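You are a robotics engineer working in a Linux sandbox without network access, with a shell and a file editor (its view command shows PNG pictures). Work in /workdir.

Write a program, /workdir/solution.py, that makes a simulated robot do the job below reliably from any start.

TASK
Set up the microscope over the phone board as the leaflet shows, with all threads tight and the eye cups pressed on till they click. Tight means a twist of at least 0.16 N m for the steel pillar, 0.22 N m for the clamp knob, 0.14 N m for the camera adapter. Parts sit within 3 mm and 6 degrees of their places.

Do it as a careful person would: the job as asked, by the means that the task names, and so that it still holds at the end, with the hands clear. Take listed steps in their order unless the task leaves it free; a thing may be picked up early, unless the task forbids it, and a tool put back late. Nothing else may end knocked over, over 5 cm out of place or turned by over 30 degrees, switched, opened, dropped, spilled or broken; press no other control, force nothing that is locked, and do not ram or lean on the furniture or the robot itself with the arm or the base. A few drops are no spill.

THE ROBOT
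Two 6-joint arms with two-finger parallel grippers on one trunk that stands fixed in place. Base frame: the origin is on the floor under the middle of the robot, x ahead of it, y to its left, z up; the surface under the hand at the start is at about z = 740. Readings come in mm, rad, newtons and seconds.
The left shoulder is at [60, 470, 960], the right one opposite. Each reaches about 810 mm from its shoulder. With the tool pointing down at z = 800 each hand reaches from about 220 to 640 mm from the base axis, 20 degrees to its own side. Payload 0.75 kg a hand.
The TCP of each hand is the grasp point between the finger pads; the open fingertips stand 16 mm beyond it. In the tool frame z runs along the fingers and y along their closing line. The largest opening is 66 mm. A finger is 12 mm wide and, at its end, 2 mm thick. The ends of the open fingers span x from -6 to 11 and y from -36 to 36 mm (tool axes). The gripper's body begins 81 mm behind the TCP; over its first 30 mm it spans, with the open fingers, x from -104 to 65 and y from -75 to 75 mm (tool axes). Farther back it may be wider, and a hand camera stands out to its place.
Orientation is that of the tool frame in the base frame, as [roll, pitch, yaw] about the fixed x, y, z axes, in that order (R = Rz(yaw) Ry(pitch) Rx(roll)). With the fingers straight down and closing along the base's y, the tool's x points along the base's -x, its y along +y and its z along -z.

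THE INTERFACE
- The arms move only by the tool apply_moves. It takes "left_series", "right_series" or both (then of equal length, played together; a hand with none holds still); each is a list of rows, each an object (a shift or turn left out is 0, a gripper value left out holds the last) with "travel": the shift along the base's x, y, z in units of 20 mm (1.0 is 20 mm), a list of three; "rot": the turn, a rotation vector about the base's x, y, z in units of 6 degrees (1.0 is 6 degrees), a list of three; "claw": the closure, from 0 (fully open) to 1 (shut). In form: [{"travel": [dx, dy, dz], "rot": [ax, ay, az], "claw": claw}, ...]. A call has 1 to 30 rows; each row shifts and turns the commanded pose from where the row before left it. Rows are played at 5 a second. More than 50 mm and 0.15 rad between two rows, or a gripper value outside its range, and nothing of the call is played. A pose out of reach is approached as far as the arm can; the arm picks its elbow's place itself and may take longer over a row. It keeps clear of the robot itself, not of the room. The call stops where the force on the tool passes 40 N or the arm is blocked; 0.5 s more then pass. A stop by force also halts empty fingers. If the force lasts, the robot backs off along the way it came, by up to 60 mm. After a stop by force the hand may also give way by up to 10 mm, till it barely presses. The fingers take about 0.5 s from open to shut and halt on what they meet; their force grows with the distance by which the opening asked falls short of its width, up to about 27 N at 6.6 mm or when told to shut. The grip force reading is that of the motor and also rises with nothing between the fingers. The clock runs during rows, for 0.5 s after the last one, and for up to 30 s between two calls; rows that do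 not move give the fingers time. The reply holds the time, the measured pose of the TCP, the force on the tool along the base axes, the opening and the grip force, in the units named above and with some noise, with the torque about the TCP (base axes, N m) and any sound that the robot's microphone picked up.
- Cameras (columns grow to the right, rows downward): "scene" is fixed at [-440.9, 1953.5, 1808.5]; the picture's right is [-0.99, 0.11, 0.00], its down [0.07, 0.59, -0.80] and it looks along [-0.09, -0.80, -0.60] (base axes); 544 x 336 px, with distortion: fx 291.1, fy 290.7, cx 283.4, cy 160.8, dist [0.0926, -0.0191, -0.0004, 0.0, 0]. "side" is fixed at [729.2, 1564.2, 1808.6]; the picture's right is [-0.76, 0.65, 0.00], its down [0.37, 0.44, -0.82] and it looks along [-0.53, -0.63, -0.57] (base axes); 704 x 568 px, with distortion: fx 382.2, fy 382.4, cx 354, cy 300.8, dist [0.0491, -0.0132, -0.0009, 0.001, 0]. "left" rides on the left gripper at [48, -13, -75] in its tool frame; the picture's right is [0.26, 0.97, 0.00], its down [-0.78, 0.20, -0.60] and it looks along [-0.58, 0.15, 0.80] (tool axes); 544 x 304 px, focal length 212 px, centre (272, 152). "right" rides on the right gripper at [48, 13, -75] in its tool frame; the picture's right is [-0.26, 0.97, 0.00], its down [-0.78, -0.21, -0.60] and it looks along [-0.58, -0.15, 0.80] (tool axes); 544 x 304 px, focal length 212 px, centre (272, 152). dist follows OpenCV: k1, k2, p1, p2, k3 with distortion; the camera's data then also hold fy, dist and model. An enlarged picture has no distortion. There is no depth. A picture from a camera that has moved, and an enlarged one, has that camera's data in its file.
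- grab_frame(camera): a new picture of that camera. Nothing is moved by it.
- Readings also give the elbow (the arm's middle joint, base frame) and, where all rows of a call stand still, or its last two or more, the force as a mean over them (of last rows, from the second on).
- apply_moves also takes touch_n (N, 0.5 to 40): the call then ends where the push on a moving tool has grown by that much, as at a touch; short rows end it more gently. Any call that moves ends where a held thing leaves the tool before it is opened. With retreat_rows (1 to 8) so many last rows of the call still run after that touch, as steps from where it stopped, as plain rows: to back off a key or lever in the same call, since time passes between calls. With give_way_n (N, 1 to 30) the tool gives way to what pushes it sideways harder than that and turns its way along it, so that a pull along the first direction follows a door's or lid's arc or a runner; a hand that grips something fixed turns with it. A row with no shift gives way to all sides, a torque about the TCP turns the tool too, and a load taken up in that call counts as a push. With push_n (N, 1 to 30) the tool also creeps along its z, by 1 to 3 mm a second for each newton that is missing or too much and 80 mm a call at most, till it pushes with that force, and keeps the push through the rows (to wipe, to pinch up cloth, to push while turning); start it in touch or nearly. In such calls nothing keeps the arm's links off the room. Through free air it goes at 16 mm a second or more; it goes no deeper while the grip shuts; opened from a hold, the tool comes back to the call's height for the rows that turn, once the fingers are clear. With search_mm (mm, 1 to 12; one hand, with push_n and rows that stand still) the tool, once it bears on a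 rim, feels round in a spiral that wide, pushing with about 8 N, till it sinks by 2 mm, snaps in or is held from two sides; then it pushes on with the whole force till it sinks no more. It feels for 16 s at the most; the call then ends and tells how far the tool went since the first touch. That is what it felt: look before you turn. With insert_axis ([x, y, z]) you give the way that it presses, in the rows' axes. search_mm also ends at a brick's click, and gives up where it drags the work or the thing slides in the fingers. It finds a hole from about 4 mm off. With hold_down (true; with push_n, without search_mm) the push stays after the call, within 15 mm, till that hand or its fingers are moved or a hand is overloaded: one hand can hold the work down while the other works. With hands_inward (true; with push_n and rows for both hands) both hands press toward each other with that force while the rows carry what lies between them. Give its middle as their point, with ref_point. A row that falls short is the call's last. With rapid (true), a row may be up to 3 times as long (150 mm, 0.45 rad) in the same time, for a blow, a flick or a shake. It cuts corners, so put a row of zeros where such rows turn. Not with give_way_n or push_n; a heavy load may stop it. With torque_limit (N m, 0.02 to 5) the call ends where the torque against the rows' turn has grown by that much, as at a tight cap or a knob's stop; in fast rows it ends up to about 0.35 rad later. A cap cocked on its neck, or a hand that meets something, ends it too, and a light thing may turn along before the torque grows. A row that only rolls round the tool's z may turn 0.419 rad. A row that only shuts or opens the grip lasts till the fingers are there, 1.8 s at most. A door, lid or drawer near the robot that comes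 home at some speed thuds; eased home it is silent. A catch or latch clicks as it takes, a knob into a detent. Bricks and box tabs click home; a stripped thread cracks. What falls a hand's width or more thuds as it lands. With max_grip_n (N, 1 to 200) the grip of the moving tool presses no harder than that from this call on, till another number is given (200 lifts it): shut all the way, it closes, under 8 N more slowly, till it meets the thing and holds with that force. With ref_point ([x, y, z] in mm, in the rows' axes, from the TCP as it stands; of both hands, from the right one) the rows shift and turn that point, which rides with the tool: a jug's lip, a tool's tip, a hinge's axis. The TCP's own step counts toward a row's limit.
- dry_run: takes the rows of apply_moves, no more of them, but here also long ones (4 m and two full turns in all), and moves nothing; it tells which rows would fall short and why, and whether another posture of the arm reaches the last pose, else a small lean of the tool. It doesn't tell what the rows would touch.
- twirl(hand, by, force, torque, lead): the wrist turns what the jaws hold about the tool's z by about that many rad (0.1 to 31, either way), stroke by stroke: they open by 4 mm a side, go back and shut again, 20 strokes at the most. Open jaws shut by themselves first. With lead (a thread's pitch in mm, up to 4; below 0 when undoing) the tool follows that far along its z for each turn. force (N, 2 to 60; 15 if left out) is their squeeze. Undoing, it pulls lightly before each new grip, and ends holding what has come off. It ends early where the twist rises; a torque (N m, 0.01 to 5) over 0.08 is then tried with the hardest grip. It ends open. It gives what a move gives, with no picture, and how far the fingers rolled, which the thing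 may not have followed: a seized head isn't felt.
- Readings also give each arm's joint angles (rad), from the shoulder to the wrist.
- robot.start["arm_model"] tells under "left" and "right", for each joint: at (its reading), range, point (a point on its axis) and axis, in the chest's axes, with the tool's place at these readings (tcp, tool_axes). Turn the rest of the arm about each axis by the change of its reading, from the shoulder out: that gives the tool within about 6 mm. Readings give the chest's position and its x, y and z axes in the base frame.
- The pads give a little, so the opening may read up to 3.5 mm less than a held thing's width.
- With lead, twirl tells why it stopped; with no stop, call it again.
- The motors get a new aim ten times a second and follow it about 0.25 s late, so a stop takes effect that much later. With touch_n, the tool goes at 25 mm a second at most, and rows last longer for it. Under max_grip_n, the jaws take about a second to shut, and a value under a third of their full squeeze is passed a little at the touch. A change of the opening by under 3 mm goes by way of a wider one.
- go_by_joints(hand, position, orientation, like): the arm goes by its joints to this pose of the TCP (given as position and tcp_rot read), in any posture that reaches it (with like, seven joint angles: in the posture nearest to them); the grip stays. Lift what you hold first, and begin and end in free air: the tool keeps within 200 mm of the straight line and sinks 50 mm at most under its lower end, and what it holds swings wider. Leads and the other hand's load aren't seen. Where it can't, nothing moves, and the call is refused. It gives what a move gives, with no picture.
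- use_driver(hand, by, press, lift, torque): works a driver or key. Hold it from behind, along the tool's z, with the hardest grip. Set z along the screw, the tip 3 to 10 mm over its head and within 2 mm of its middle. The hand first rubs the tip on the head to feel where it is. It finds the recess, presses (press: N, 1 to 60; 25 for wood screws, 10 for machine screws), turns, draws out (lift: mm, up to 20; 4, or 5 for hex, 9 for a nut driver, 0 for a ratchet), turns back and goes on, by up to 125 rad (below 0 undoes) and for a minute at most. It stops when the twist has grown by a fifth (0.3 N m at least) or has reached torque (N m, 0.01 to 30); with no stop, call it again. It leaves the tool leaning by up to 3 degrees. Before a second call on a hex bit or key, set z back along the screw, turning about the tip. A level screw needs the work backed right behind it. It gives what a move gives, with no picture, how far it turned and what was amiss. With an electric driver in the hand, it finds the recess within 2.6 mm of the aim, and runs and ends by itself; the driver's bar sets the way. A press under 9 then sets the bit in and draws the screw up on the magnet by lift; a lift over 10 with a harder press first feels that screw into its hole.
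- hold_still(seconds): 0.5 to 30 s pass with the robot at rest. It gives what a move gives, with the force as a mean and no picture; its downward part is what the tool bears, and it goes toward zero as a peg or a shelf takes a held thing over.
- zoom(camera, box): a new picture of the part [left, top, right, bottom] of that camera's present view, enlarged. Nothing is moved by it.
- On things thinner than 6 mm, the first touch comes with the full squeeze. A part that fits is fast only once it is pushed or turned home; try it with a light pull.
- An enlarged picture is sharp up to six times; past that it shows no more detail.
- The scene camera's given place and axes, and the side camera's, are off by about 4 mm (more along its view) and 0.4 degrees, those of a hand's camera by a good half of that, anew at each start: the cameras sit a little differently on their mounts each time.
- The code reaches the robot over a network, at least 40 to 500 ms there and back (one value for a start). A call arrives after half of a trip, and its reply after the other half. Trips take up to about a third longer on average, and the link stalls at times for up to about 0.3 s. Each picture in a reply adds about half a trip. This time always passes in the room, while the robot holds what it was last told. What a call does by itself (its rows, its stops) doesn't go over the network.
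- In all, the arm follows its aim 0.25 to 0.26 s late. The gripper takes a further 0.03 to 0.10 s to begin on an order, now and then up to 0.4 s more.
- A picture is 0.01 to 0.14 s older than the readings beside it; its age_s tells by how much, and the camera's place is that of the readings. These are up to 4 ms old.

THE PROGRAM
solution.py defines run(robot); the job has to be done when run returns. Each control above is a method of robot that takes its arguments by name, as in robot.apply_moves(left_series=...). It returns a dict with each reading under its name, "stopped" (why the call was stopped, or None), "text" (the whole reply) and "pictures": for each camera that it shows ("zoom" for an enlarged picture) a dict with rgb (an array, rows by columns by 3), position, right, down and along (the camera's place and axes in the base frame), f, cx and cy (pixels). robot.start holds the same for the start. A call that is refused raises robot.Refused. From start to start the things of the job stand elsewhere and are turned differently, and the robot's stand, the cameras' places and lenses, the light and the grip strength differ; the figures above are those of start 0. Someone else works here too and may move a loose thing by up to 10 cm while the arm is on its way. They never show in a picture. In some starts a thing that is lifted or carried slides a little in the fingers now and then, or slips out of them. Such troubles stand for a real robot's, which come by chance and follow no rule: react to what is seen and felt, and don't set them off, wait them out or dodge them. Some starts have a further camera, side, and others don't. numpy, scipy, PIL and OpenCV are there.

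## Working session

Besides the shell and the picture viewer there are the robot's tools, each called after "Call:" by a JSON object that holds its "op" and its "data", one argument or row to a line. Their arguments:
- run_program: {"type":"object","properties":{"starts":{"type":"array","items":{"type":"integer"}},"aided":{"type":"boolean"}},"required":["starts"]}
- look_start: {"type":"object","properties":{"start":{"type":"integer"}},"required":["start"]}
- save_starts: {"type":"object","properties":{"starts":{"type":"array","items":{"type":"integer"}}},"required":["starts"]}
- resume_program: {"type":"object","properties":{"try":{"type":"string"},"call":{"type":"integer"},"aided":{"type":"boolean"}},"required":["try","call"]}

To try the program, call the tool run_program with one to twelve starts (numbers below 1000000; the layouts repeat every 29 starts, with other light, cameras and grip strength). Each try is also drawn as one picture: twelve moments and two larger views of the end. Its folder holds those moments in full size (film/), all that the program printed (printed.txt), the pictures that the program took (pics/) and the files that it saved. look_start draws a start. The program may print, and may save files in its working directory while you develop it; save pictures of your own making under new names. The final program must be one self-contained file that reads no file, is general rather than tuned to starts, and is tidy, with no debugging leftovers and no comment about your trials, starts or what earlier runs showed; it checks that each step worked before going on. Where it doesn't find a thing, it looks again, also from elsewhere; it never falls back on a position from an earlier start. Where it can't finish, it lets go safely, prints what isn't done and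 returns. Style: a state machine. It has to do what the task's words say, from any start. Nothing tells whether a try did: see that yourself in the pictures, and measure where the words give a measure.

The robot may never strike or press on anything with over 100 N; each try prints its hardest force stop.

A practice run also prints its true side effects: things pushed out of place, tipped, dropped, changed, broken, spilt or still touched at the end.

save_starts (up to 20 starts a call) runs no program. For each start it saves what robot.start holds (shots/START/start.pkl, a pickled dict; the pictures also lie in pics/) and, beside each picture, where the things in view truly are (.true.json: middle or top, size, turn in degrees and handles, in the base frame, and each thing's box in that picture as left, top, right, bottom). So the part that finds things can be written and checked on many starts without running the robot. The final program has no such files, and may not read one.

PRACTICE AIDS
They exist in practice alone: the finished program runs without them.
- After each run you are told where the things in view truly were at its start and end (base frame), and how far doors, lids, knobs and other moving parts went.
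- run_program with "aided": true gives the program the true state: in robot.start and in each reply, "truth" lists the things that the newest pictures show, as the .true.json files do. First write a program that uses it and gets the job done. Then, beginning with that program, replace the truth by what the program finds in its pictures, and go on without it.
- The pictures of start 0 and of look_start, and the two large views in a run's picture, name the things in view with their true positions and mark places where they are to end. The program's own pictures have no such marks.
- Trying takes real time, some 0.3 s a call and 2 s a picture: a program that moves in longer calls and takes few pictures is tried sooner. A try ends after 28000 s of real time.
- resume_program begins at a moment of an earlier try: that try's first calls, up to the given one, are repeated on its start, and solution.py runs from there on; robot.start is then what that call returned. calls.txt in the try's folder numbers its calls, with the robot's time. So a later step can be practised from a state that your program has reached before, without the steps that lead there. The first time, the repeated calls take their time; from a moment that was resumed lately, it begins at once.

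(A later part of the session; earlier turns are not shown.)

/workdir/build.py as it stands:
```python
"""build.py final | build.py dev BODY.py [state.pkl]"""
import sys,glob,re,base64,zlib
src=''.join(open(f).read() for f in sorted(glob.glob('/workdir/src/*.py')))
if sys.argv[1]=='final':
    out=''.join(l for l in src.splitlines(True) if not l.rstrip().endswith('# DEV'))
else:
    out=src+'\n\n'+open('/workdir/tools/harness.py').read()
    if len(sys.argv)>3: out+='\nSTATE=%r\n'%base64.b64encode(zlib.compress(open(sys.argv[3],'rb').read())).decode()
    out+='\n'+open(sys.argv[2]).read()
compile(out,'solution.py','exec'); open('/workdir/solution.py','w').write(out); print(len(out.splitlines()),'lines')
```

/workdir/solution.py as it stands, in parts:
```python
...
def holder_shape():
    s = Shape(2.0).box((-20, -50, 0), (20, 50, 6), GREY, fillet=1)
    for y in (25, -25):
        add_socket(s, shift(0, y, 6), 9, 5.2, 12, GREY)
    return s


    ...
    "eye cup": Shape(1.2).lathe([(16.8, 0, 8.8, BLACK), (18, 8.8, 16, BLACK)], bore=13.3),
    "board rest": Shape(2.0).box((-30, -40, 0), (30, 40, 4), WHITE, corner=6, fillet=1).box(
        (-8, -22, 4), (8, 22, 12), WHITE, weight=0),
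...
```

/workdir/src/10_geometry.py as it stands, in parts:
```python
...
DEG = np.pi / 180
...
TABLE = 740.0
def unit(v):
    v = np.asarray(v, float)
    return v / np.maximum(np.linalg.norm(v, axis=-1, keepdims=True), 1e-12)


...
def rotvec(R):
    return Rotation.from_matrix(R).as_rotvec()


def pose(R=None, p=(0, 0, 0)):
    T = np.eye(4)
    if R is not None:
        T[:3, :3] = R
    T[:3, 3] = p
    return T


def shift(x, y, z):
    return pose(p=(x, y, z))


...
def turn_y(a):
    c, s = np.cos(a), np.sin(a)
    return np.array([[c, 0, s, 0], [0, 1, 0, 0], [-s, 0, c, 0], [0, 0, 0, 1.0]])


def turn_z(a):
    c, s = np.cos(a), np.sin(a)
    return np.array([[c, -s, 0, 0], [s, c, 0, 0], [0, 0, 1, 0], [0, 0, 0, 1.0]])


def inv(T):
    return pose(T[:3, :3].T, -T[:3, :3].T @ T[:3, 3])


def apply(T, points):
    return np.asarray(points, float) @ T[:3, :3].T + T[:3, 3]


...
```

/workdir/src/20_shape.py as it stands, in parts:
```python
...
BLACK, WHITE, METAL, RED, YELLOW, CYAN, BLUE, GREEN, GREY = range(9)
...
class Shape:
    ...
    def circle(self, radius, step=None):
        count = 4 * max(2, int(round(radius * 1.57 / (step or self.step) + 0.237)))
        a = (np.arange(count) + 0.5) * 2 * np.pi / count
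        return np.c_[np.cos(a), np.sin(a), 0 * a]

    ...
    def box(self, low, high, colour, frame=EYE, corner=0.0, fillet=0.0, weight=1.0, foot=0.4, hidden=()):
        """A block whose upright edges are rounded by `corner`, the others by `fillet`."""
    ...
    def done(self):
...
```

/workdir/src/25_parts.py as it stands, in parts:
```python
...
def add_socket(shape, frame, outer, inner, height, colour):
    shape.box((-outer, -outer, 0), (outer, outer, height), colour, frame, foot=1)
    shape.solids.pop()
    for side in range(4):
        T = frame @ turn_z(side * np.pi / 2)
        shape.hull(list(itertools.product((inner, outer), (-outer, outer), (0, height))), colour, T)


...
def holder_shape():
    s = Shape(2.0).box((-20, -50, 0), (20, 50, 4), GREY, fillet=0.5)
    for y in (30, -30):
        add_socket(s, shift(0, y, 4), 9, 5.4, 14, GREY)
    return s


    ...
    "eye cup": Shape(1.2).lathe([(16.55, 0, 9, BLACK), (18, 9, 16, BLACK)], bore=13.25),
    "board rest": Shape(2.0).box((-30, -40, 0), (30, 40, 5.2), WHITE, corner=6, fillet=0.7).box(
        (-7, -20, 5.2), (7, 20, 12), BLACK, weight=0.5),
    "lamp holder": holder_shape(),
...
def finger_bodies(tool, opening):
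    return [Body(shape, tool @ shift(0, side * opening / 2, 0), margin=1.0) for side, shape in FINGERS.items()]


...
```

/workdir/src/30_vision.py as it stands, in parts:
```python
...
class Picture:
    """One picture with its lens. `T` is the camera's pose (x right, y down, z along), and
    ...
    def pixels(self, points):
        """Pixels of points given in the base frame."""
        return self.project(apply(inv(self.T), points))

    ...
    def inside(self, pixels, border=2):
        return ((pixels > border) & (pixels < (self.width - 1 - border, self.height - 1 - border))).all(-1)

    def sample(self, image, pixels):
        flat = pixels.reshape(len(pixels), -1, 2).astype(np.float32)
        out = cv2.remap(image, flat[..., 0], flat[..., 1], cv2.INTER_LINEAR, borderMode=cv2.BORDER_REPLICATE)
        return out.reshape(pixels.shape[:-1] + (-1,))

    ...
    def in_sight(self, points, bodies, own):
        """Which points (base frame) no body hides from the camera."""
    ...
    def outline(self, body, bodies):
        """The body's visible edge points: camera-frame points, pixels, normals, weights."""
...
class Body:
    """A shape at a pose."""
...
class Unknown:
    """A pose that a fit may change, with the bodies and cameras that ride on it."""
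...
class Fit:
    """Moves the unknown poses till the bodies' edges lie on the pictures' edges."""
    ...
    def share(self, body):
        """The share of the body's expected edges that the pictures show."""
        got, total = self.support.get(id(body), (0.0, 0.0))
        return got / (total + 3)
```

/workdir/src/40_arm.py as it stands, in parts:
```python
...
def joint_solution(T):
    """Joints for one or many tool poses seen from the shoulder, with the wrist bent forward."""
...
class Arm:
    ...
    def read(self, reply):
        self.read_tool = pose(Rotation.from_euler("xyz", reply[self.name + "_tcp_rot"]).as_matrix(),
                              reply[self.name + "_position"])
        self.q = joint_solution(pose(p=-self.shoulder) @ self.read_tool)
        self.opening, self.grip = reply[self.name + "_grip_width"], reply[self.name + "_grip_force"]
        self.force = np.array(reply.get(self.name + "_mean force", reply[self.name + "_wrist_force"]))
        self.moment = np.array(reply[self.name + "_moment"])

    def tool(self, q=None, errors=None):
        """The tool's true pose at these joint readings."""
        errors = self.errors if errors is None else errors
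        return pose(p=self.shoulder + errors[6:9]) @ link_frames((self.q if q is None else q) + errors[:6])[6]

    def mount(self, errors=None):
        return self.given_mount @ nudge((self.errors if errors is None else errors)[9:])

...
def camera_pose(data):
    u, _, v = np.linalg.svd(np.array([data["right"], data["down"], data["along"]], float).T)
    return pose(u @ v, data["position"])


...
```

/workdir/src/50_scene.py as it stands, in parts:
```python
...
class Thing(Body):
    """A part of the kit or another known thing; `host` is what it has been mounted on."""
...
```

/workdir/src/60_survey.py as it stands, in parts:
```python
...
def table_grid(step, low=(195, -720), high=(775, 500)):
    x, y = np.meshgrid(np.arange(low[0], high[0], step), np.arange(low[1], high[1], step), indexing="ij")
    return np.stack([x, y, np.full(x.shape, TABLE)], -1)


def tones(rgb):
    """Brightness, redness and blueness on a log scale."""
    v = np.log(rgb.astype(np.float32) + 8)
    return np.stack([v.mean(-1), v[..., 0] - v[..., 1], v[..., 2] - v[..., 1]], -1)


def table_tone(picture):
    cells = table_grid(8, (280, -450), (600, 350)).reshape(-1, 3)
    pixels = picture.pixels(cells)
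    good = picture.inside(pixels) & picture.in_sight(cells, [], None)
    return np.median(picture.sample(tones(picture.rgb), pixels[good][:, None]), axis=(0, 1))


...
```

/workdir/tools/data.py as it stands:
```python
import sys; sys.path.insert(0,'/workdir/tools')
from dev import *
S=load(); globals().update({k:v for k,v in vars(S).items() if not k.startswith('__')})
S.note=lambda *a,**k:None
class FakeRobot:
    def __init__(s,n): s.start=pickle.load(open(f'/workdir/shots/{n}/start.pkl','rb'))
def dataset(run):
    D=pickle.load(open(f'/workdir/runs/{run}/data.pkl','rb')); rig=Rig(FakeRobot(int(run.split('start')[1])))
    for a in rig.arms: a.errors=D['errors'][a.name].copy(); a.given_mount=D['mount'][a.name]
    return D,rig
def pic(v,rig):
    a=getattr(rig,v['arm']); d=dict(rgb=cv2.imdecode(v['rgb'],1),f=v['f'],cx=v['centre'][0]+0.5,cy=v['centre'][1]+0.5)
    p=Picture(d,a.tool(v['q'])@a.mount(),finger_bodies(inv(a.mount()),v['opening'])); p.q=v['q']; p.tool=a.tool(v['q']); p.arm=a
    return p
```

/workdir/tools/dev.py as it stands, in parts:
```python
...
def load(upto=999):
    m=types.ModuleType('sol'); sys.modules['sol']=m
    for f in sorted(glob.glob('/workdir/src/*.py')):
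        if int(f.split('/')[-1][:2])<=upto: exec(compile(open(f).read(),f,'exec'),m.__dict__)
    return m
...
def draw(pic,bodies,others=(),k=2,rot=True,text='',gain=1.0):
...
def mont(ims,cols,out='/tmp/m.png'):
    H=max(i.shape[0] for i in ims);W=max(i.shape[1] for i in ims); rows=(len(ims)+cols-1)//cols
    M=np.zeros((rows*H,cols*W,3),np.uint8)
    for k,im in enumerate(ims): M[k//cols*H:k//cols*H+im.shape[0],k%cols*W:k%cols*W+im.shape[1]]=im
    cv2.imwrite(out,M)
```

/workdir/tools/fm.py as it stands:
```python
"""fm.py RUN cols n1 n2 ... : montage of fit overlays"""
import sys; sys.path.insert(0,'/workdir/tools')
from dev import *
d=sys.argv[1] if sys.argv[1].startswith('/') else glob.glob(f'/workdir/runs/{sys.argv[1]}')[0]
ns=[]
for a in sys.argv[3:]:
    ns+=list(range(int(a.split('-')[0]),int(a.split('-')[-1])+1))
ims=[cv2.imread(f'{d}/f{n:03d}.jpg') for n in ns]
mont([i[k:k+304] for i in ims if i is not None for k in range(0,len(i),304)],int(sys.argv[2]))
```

View /tmp/m.png

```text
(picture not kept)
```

```bash
cd /workdir; python - <<'E'
s=open('src/25_parts.py').read()
def rep(a,b):
    global s
    assert a in s,a
    s=s.replace(a,b)
rep("(30, 40, 4), WHITE, corner=6, fillet=1)","(30, 40, 5.2), WHITE, corner=6, fillet=0.7)")
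rep("(-6, -20, 4), (6, 20, 12), BLACK, weight=0)","(-7, -20, 5.2), (7, 20, 12), BLACK, weight=0.5)")
rep('''(20, 50, 6), GREY, fillet=1)
    for y in (25, -25):
        add_socket(s, shift(0, y, 6), 9, 5.2, 12, GREY)''','''(20, 50, 4), GREY, fillet=0.5)
    for y in (30, -30):
        add_socket(s, shift(0, y, 4), 9, 5.4, 14, GREY)''')
open('src/25_parts.py','w').write(s)
E
cat > /tmp/d.py <<'E'
import sys; sys.path.insert(0,'/workdir/tools')
from data import *
C=pickle.load(open('/workdir/tools/close.pkl','rb')); rigs={r:dataset(r) for r in('014_start13','014_start18','014_start0')}
from collections import defaultdict
acc=defaultdict(list); N='BLACK WHITE METAL RED YELLOW CYAN BLUE GREEN GREY'.split()
for run,(D,rig) in rigs.items():
    things=[]
    for r,t,v,T,Tv in C:
        if r==run and not any(th.t==t for th in things) and t['centre'][1]!=-528: th=Thing(t['name'],T); th.t=t; things.append(th)
    things.append(Thing('base',D['base']))
    if run!='014_start0': things.append(Thing('lamp holder',D['base']@shift(53,-320,0)))
    tint={}
    for a in('right','left'):
        P=[pic(v,rig) for v in D['views'] if v['arm']==a and v['tag']=='cal']; tt=np.array([table_tone(p) for p in P]); tint[a]=np.median(tt,0); print(run,a,tint[a],tt.std(0))
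    for v in D['views']:
        if v['tag'] not in('survey',) or v['centre'][1]<0 or (run=='014_start0' and v['arm']=='right'): continue
        p=pic(v,rig); t=tones(cv2.GaussianBlur(p.rgb,(0,0),1)); t[...,1:]-=tint[v['arm']][1:]
        tab=np.hypot(t[...,1],t[...,2])<0.1
        if tab.mean()<0.1: continue
        t[...,0]-=np.median(t[...,0][tab])
        g=table_grid(7,(D['base'][0,3]-250,D['base'][1,3]-540),(D['base'][0,3]+140,D['base'][1,3]+480)).reshape(-1,3); px=p.pixels(g); ok=p.inside(px); g=g[ok]; px=px[ok]
        for th in things: th.margin=3
        ok=p.in_sight(g,things,None); acc['TABLE'].append(p.sample(t,px[ok][:,None])[:,0])
        for th in things:
            sk=th.shape.skin; X=apply(th.T,sk[:,:3]); n=sk[:,3:6]@th.T[:3,:3].T; px=p.pixels(X); ok=p.inside(px)&((unit(p.T[:3,3]-X)*n).sum(1)>0.35)
            if ok.sum()<3: continue
            ok[ok]=p.in_sight(X[ok]+0.3*n[ok],things,th)
            for c in np.unique(sk[ok,6]).astype(int): acc[N[c]].append(p.sample(t,px[ok&(sk[:,6]==c)][:,None])[:,0]); acc[N[c]+' '+th.name].append(acc[N[c]][-1])
for k in sorted(acc):
    a=np.vstack(acc[k]); q=np.percentile(a,[5,16,50,84,95],axis=0); print('%-24s%6d'%(k,len(a)),'L',q[:,0],'a',q[:,1],'b',q[:,2])
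pickle.dump({k:np.vstack(a) for k,a in acc.items()},open('/tmp/col.pkl','wb'))
im=np.full((500,1500,3),255,np.uint8); col=dict(TABLE=(0,160,0),BLACK=(0,0,0),WHITE=(200,200,200),METAL=(200,0,200),RED=(0,0,255),YELLOW=(0,200,255),CYAN=(255,200,0),BLUE=(200,0,0),GREEN=(0,255,100),GREY=(100,100,140))
for k,c in col.items():
    a=np.vstack(acc[k]); a=a[np.random.permutation(len(a))[:1500]]
    for j,(x,y) in enumerate(((1,0),(2,0),(1,2))):
        for r in a: cv2.circle(im,(int(j*500+220+r[x]*130),int(220-r[y]*130)),1,c,-1)
cv2.imwrite('/tmp/m.png',im)
E
python /tmp/d.py
```

```text
014_start13 right [ 4.81 -0.22 -0.16] [0.04 0.01 0.01]
014_start13 left [ 4.79 -0.17 -0.16] [0.04 0.1  0.02]
014_start18 right [ 4.84 -0.24 -0.15] [0.18 0.1  0.03]
014_start18 left [ 4.79 -0.23 -0.16] [0.19 0.11 0.03]
014_start0 right [ 4.72 -0.07 -0.14] [0.09 0.11 0.02]
014_start0 left [ 4.88 -0.27 -0.17] [0.21 0.14 0.03]
BLACK                     4858 L [-1.43 -1.21 -0.84 -0.49 -0.2 ] a [-0.01  0.05  0.24  0.28  0.29] b [-0.01  0.02  0.08  0.12  0.15]
BLACK base                1304 L [-1.55 -1.18 -0.87 -0.37  0.06] a [0.22 0.24 0.28 0.29 0.3 ] b [0.05 0.06 0.08 0.1  0.12]
BLACK blue camera          249 L [-1.   -0.96 -0.82 -0.5  -0.3 ] a [-0.16 -0.    0.25  0.26  0.27] b [0.09 0.1  0.12 0.52 0.62]
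BLACK clamp knob           429 L [-1.43 -0.78 -0.57 -0.42 -0.35] a [0.01 0.1  0.25 0.28 0.29] b [0.   0.03 0.11 0.12 0.13]
BLACK eye cup              242 L [-1.23 -1.13 -0.61 -0.51 -0.48] a [0.07 0.14 0.2  0.24 0.26] b [0.03 0.09 0.12 0.14 0.15]
BLACK eyepiece             529 L [-1.24 -1.12 -0.77 -0.48 -0.13] a [-0.01  0.03  0.14  0.23  0.26] b [-0.    0.02  0.08  0.45  0.53]
BLACK focus arm            560 L [-1.51 -1.41 -1.01 -0.65 -0.47] a [0.01 0.06 0.22 0.27 0.28] b [-0.    0.02  0.09  0.11  0.12]
BLACK microscope head     1040 L [-1.39 -1.27 -0.97 -0.7  -0.33] a [-0.03 -0.01  0.09  0.26  0.28] b [-0.02 -0.01  0.03  0.09  0.11]
BLACK phone board           51 L [-0.67 -0.64 -0.5  -0.42 -0.36] a [0.08 0.12 0.24 0.27 0.28] b [-0.01  0.04  0.1   0.11  0.13]
BLACK spot lamp            454 L [-1.29 -1.14 -0.8  -0.45 -0.3 ] a [0.   0.07 0.22 0.26 0.27] b [-0.01  0.02  0.09  0.11  0.12]
BLUE                       522 L [-0.77 -0.65 -0.54 -0.3  -0.17] a [-0.41 -0.4  -0.33 -0.12 -0.03] b [0.19 0.5  0.62 0.65 0.67]
BLUE blue camera           522 L [-0.77 -0.65 -0.54 -0.3  -0.17] a [-0.41 -0.4  -0.33 -0.12 -0.03] b [0.19 0.5  0.62 0.65 0.67]
CYAN                      1315 L [-0.18 -0.07 -0.    0.1   0.14] a [-0.57 -0.55 -0.52 -0.49 -0.45] b [0.28 0.3  0.3  0.31 0.32]
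CYAN stage mat            1315 L [-0.18 -0.07 -0.    0.1   0.14] a [-0.57 -0.55 -0.52 -0.49 -0.45] b [0.28 0.3  0.3  0.31 0.32]
GREEN                      332 L [-0.67 -0.52 -0.35 -0.11  0.33] a [0.01 0.03 0.1  0.24 0.27] b [-0.16 -0.06 -0.02  0.05  0.1 ]
GREEN phone board          332 L [-0.67 -0.52 -0.35 -0.11  0.33] a [0.01 0.03 0.1  0.24 0.27] b [-0.16 -0.06 -0.02  0.05  0.1 ]
GREY                      1968 L [-0.74 -0.48 -0.08  0.08  0.13] a [0.15 0.23 0.25 0.26 0.27] b [0.04 0.07 0.08 0.09 0.09]
GREY lamp holder          1968 L [-0.74 -0.48 -0.08  0.08  0.13] a [0.15 0.23 0.25 0.26 0.27] b [0.04 0.07 0.08 0.09 0.09]
METAL                     1764 L [-0.67 -0.52 -0.33  0.11  0.51] a [-0.05 -0.02  0.08  0.25  0.27] b [-0.01 -0.    0.04  0.1   0.13]
METAL base                  60 L [-0.31 -0.1   0.13  0.34  0.68] a [0.22 0.24 0.26 0.27 0.28] b [0.07 0.07 0.09 0.12 0.14]
METAL blue camera           72 L [-0.78 -0.73 -0.6  -0.49 -0.43] a [-0.2  -0.06 -0.03 -0.01 -0.  ] b [-0.02 -0.01  0.    0.16  0.41]
METAL camera adapter       274 L [-0.61 -0.47 -0.29 -0.16  0.01] a [-0.04 -0.03 -0.02  0.15  0.24] b [-0.02 -0.01  0.    0.05  0.09]
METAL eyepiece             106 L [-0.83 -0.64 -0.44 -0.31 -0.23] a [-0.05 -0.04 -0.02 -0.    0.02] b [-0.02 -0.01 -0.01  0.    0.01]
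METAL microscope head       40 L [-0.14  0.01  0.08  0.18  0.41] a [0.24 0.25 0.26 0.26 0.27] b [0.07 0.07 0.09 0.1  0.12]
METAL phone board          180 L [-0.38  0.15  0.49  0.6   0.63] a [0.09 0.2  0.24 0.27 0.27] b [0.03 0.08 0.09 0.17 0.17]
METAL spot lamp            120 L [-0.56 -0.47  0.01  0.16  0.48] a [-0.04 -0.01  0.21  0.25  0.26] b [-0.01 -0.    0.07  0.09  0.1 ]
METAL steel pillar         912 L [-0.67 -0.53 -0.35 -0.25  0.13] a [-0.09 -0.01  0.08  0.24  0.27] b [-0.    0.    0.04  0.1   0.11]
RED                        640 L [-1.25 -1.1  -0.73 -0.37 -0.31] a [0.39 0.83 1.18 1.33 1.38] b [-0.08 -0.07 -0.04  0.    0.03]
RED red collar             640 L [-1.25 -1.1  -0.73 -0.37 -0.31] a [0.39 0.83 1.18 1.33 1.38] b [-0.08 -0.07 -0.04  0.    0.03]
TABLE                    28760 L [-0.26 -0.08  0.    0.06  0.13] a [-0.05 -0.04 -0.02 -0.    0.01] b [-0.02 -0.02 -0.01 -0.    0.  ]
WHITE                     3904 L [-0.65 -0.24  0.43  0.52  0.58] a [0.13 0.21 0.27 0.29 0.29] b [0.01 0.04 0.07 0.08 0.09]
WHITE base                1208 L [0.08 0.41 0.51 0.57 0.65] a [0.24 0.25 0.28 0.29 0.29] b [0.06 0.07 0.08 0.08 0.08]
WHITE eyepiece              24 L [-0.94 -0.82 -0.13  0.19  0.34] a [0.02 0.11 0.19 0.23 0.25] b [-0.    0.02  0.06  0.07  0.08]
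WHITE focus arm           2165 L [-0.76 -0.37  0.41  0.48  0.5 ] a [0.12 0.19 0.25 0.28 0.29] b [0.01 0.02 0.07 0.08 0.09]
WHITE microscope head      475 L [-0.53 -0.28  0.31  0.53  0.63] a [0.15 0.22 0.27 0.28 0.29] b [0.02 0.04 0.06 0.07 0.08]
WHITE spot lamp             32 L [-0.3  -0.23 -0.03  0.17  0.21] a [-0.01 -0.    0.2   0.25  0.26] b [-0.05 -0.04 -0.03 -0.02 -0.01]
YELLOW                     223 L [-0.23  0.19  0.26  0.31  0.33] a [0.09 0.17 0.2  0.39 0.4 ] b [-0.69 -0.65 -0.56 -0.18 -0.15]
YELLOW brass washer        223 L [-0.23  0.19  0.26  0.31  0.33] a [0.09 0.17 0.2  0.39 0.4 ] b [-0.69 -0.65 -0.56 -0.18 -0.15]
```

View /tmp/m.png

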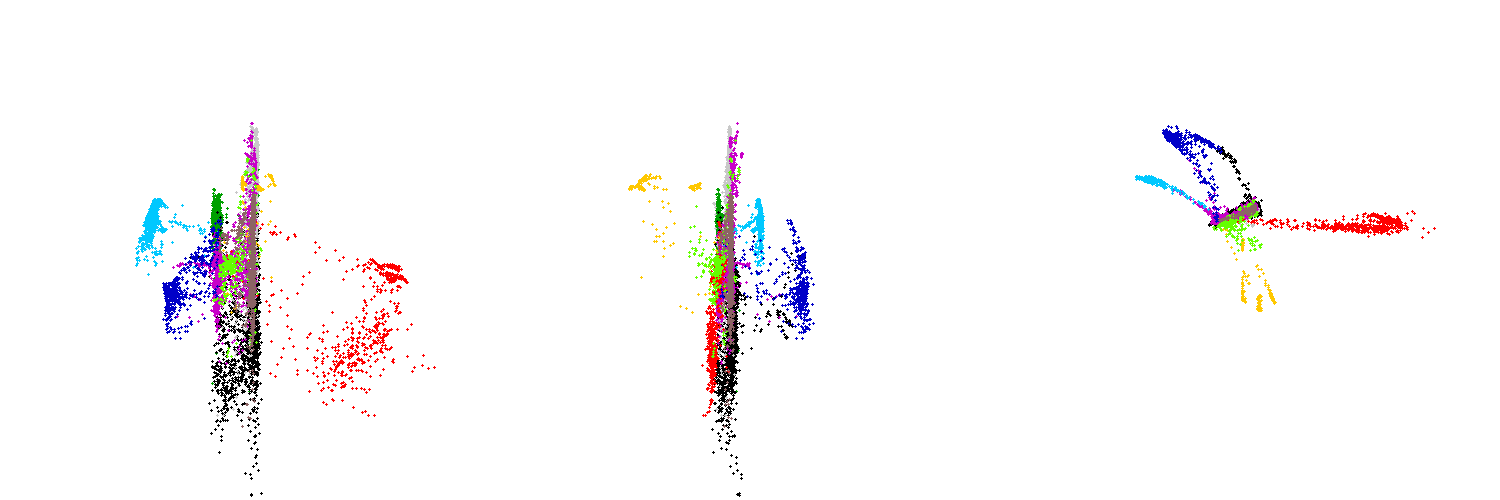

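```bash
cd /workdir; cat > /tmp/e.py <<'E'
import sys; sys.path.insert(0,'/workdir/tools')
from data import *
import shapefit as SF
def leaf(w,h,tilt,z0): return Shape(5.0).box((0,-w,z0),(3,w,h),WHITE,turn_y(tilt*DEG),foot=1).done()
V=[]
for run,g in(('014_start13',(700,-90,5)),('014_start18',(650,-130,0))):
    D,rig=dataset(run); P=[pic(v,rig) for v in D['views'] if v['tag'] in('first','cal','survey')]
    for h in('left','right'):
        a=getattr(rig,h); d=rig.robot.start['pictures'][h]; q=joint_solution(pose(p=-a.shoulder)@camera_pose(d)@inv(a.given_mount)); P.append(Picture(d,a.tool(q)@a.mount(),finger_bodies(inv(a.mount()),66)))
    sh=leaf(210,297,20,0); b=Body(sh,shift(g[0],g[1],740)@turn_z(g[2]*DEG))
    P=sorted(P,key=lambda p:-len(p.outline(b,[])[0]))[:6]
    f=Fit(P,[b],[Unknown(b.T,np.diag(np.array([25,40,1,0.003,0.08,0.15])**2),[b])]); f.run(5); print(run,b.T[:3,3],rotvec(b.T[:3,:3])/DEG,f.share(b),D['base'][:3,3])
    V+=[(p,b.T) for p in P]
mont([draw(p,[Body(sh,T)],k=1,gain=1.2) for p,T in V],4)
E
python /tmp/e.py
```

```text
014_start13 [729.32 -70.07 740.82] [ 0.02 -0.74  0.39] 0.4764588506262684 [522.5  -63.74 740.  ]
014_start18 [ 647.27 -144.05  740.91] [-0.08  7.52  5.27] 0.8412086567090329 [ 462.63 -113.72  740.  ]
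```

View /tmp/m.png

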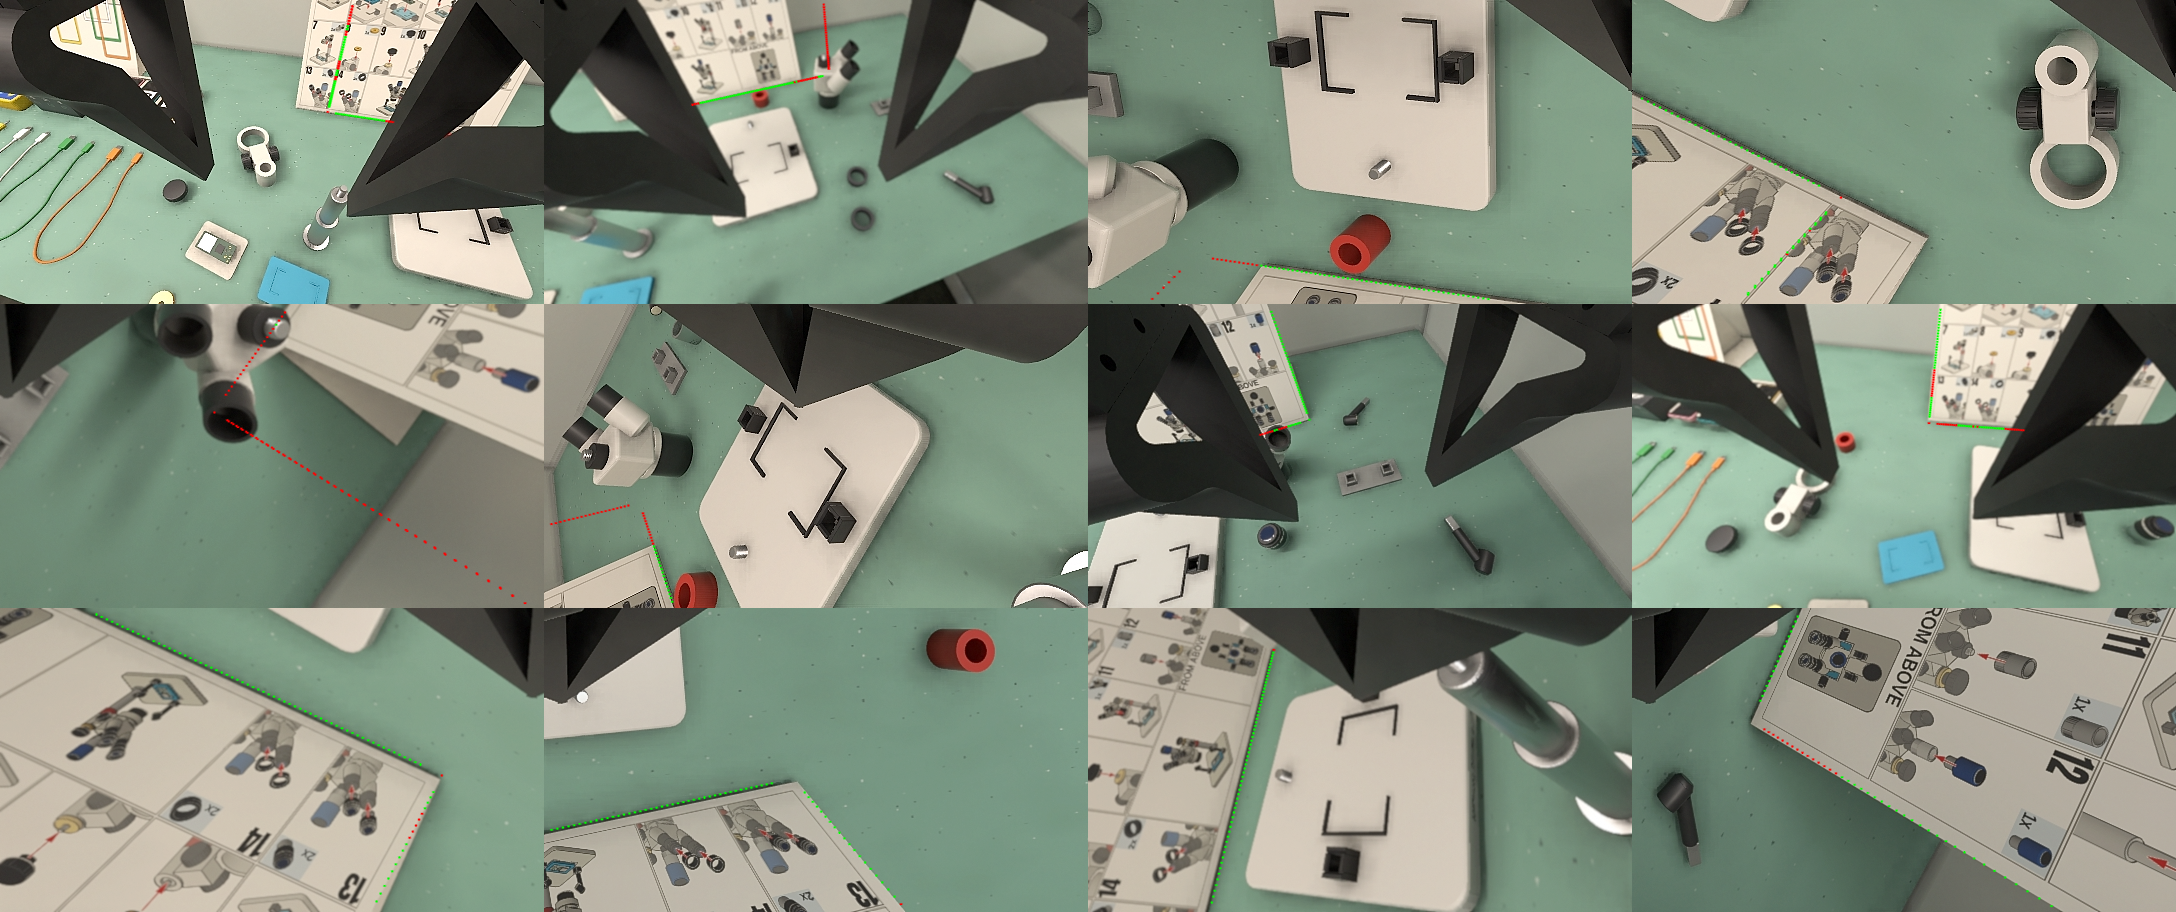

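```bash
cd /workdir; ls; wc -l src/* tools/*
```

```text
build.py
leaflet_a.png
leaflet_b.png
pics
runs
shots
solution.py
src
start0
tools
     108 src/10_geometry.py
     241 src/20_shape.py
     150 src/25_parts.py
     285 src/30_vision.py
     229 src/40_arm.py
      95 src/50_scene.py
      64 src/55_calibration.py
      40 src/60_survey.py
      60 tools/body_collect.py
    4178 tools/cal.pkl
      39 tools/calfit.py
  137296 tools/close.pkl
      14 tools/data.py
      33 tools/dev.py
      25 tools/fake.py
      25 tools/fitbase.py
       9 tools/fm.py
      71 tools/harness.py
      85 tools/kin.py
      30 tools/lib0.py
      50 tools/models.py
      16 tools/mont.py
      49 tools/refit.py
      35 tools/shapefit.py
      12 tools/stitch.py
      25 tools/topview.py
      17 tools/truth.py
      16 tools/zm.py
  143297 total
```

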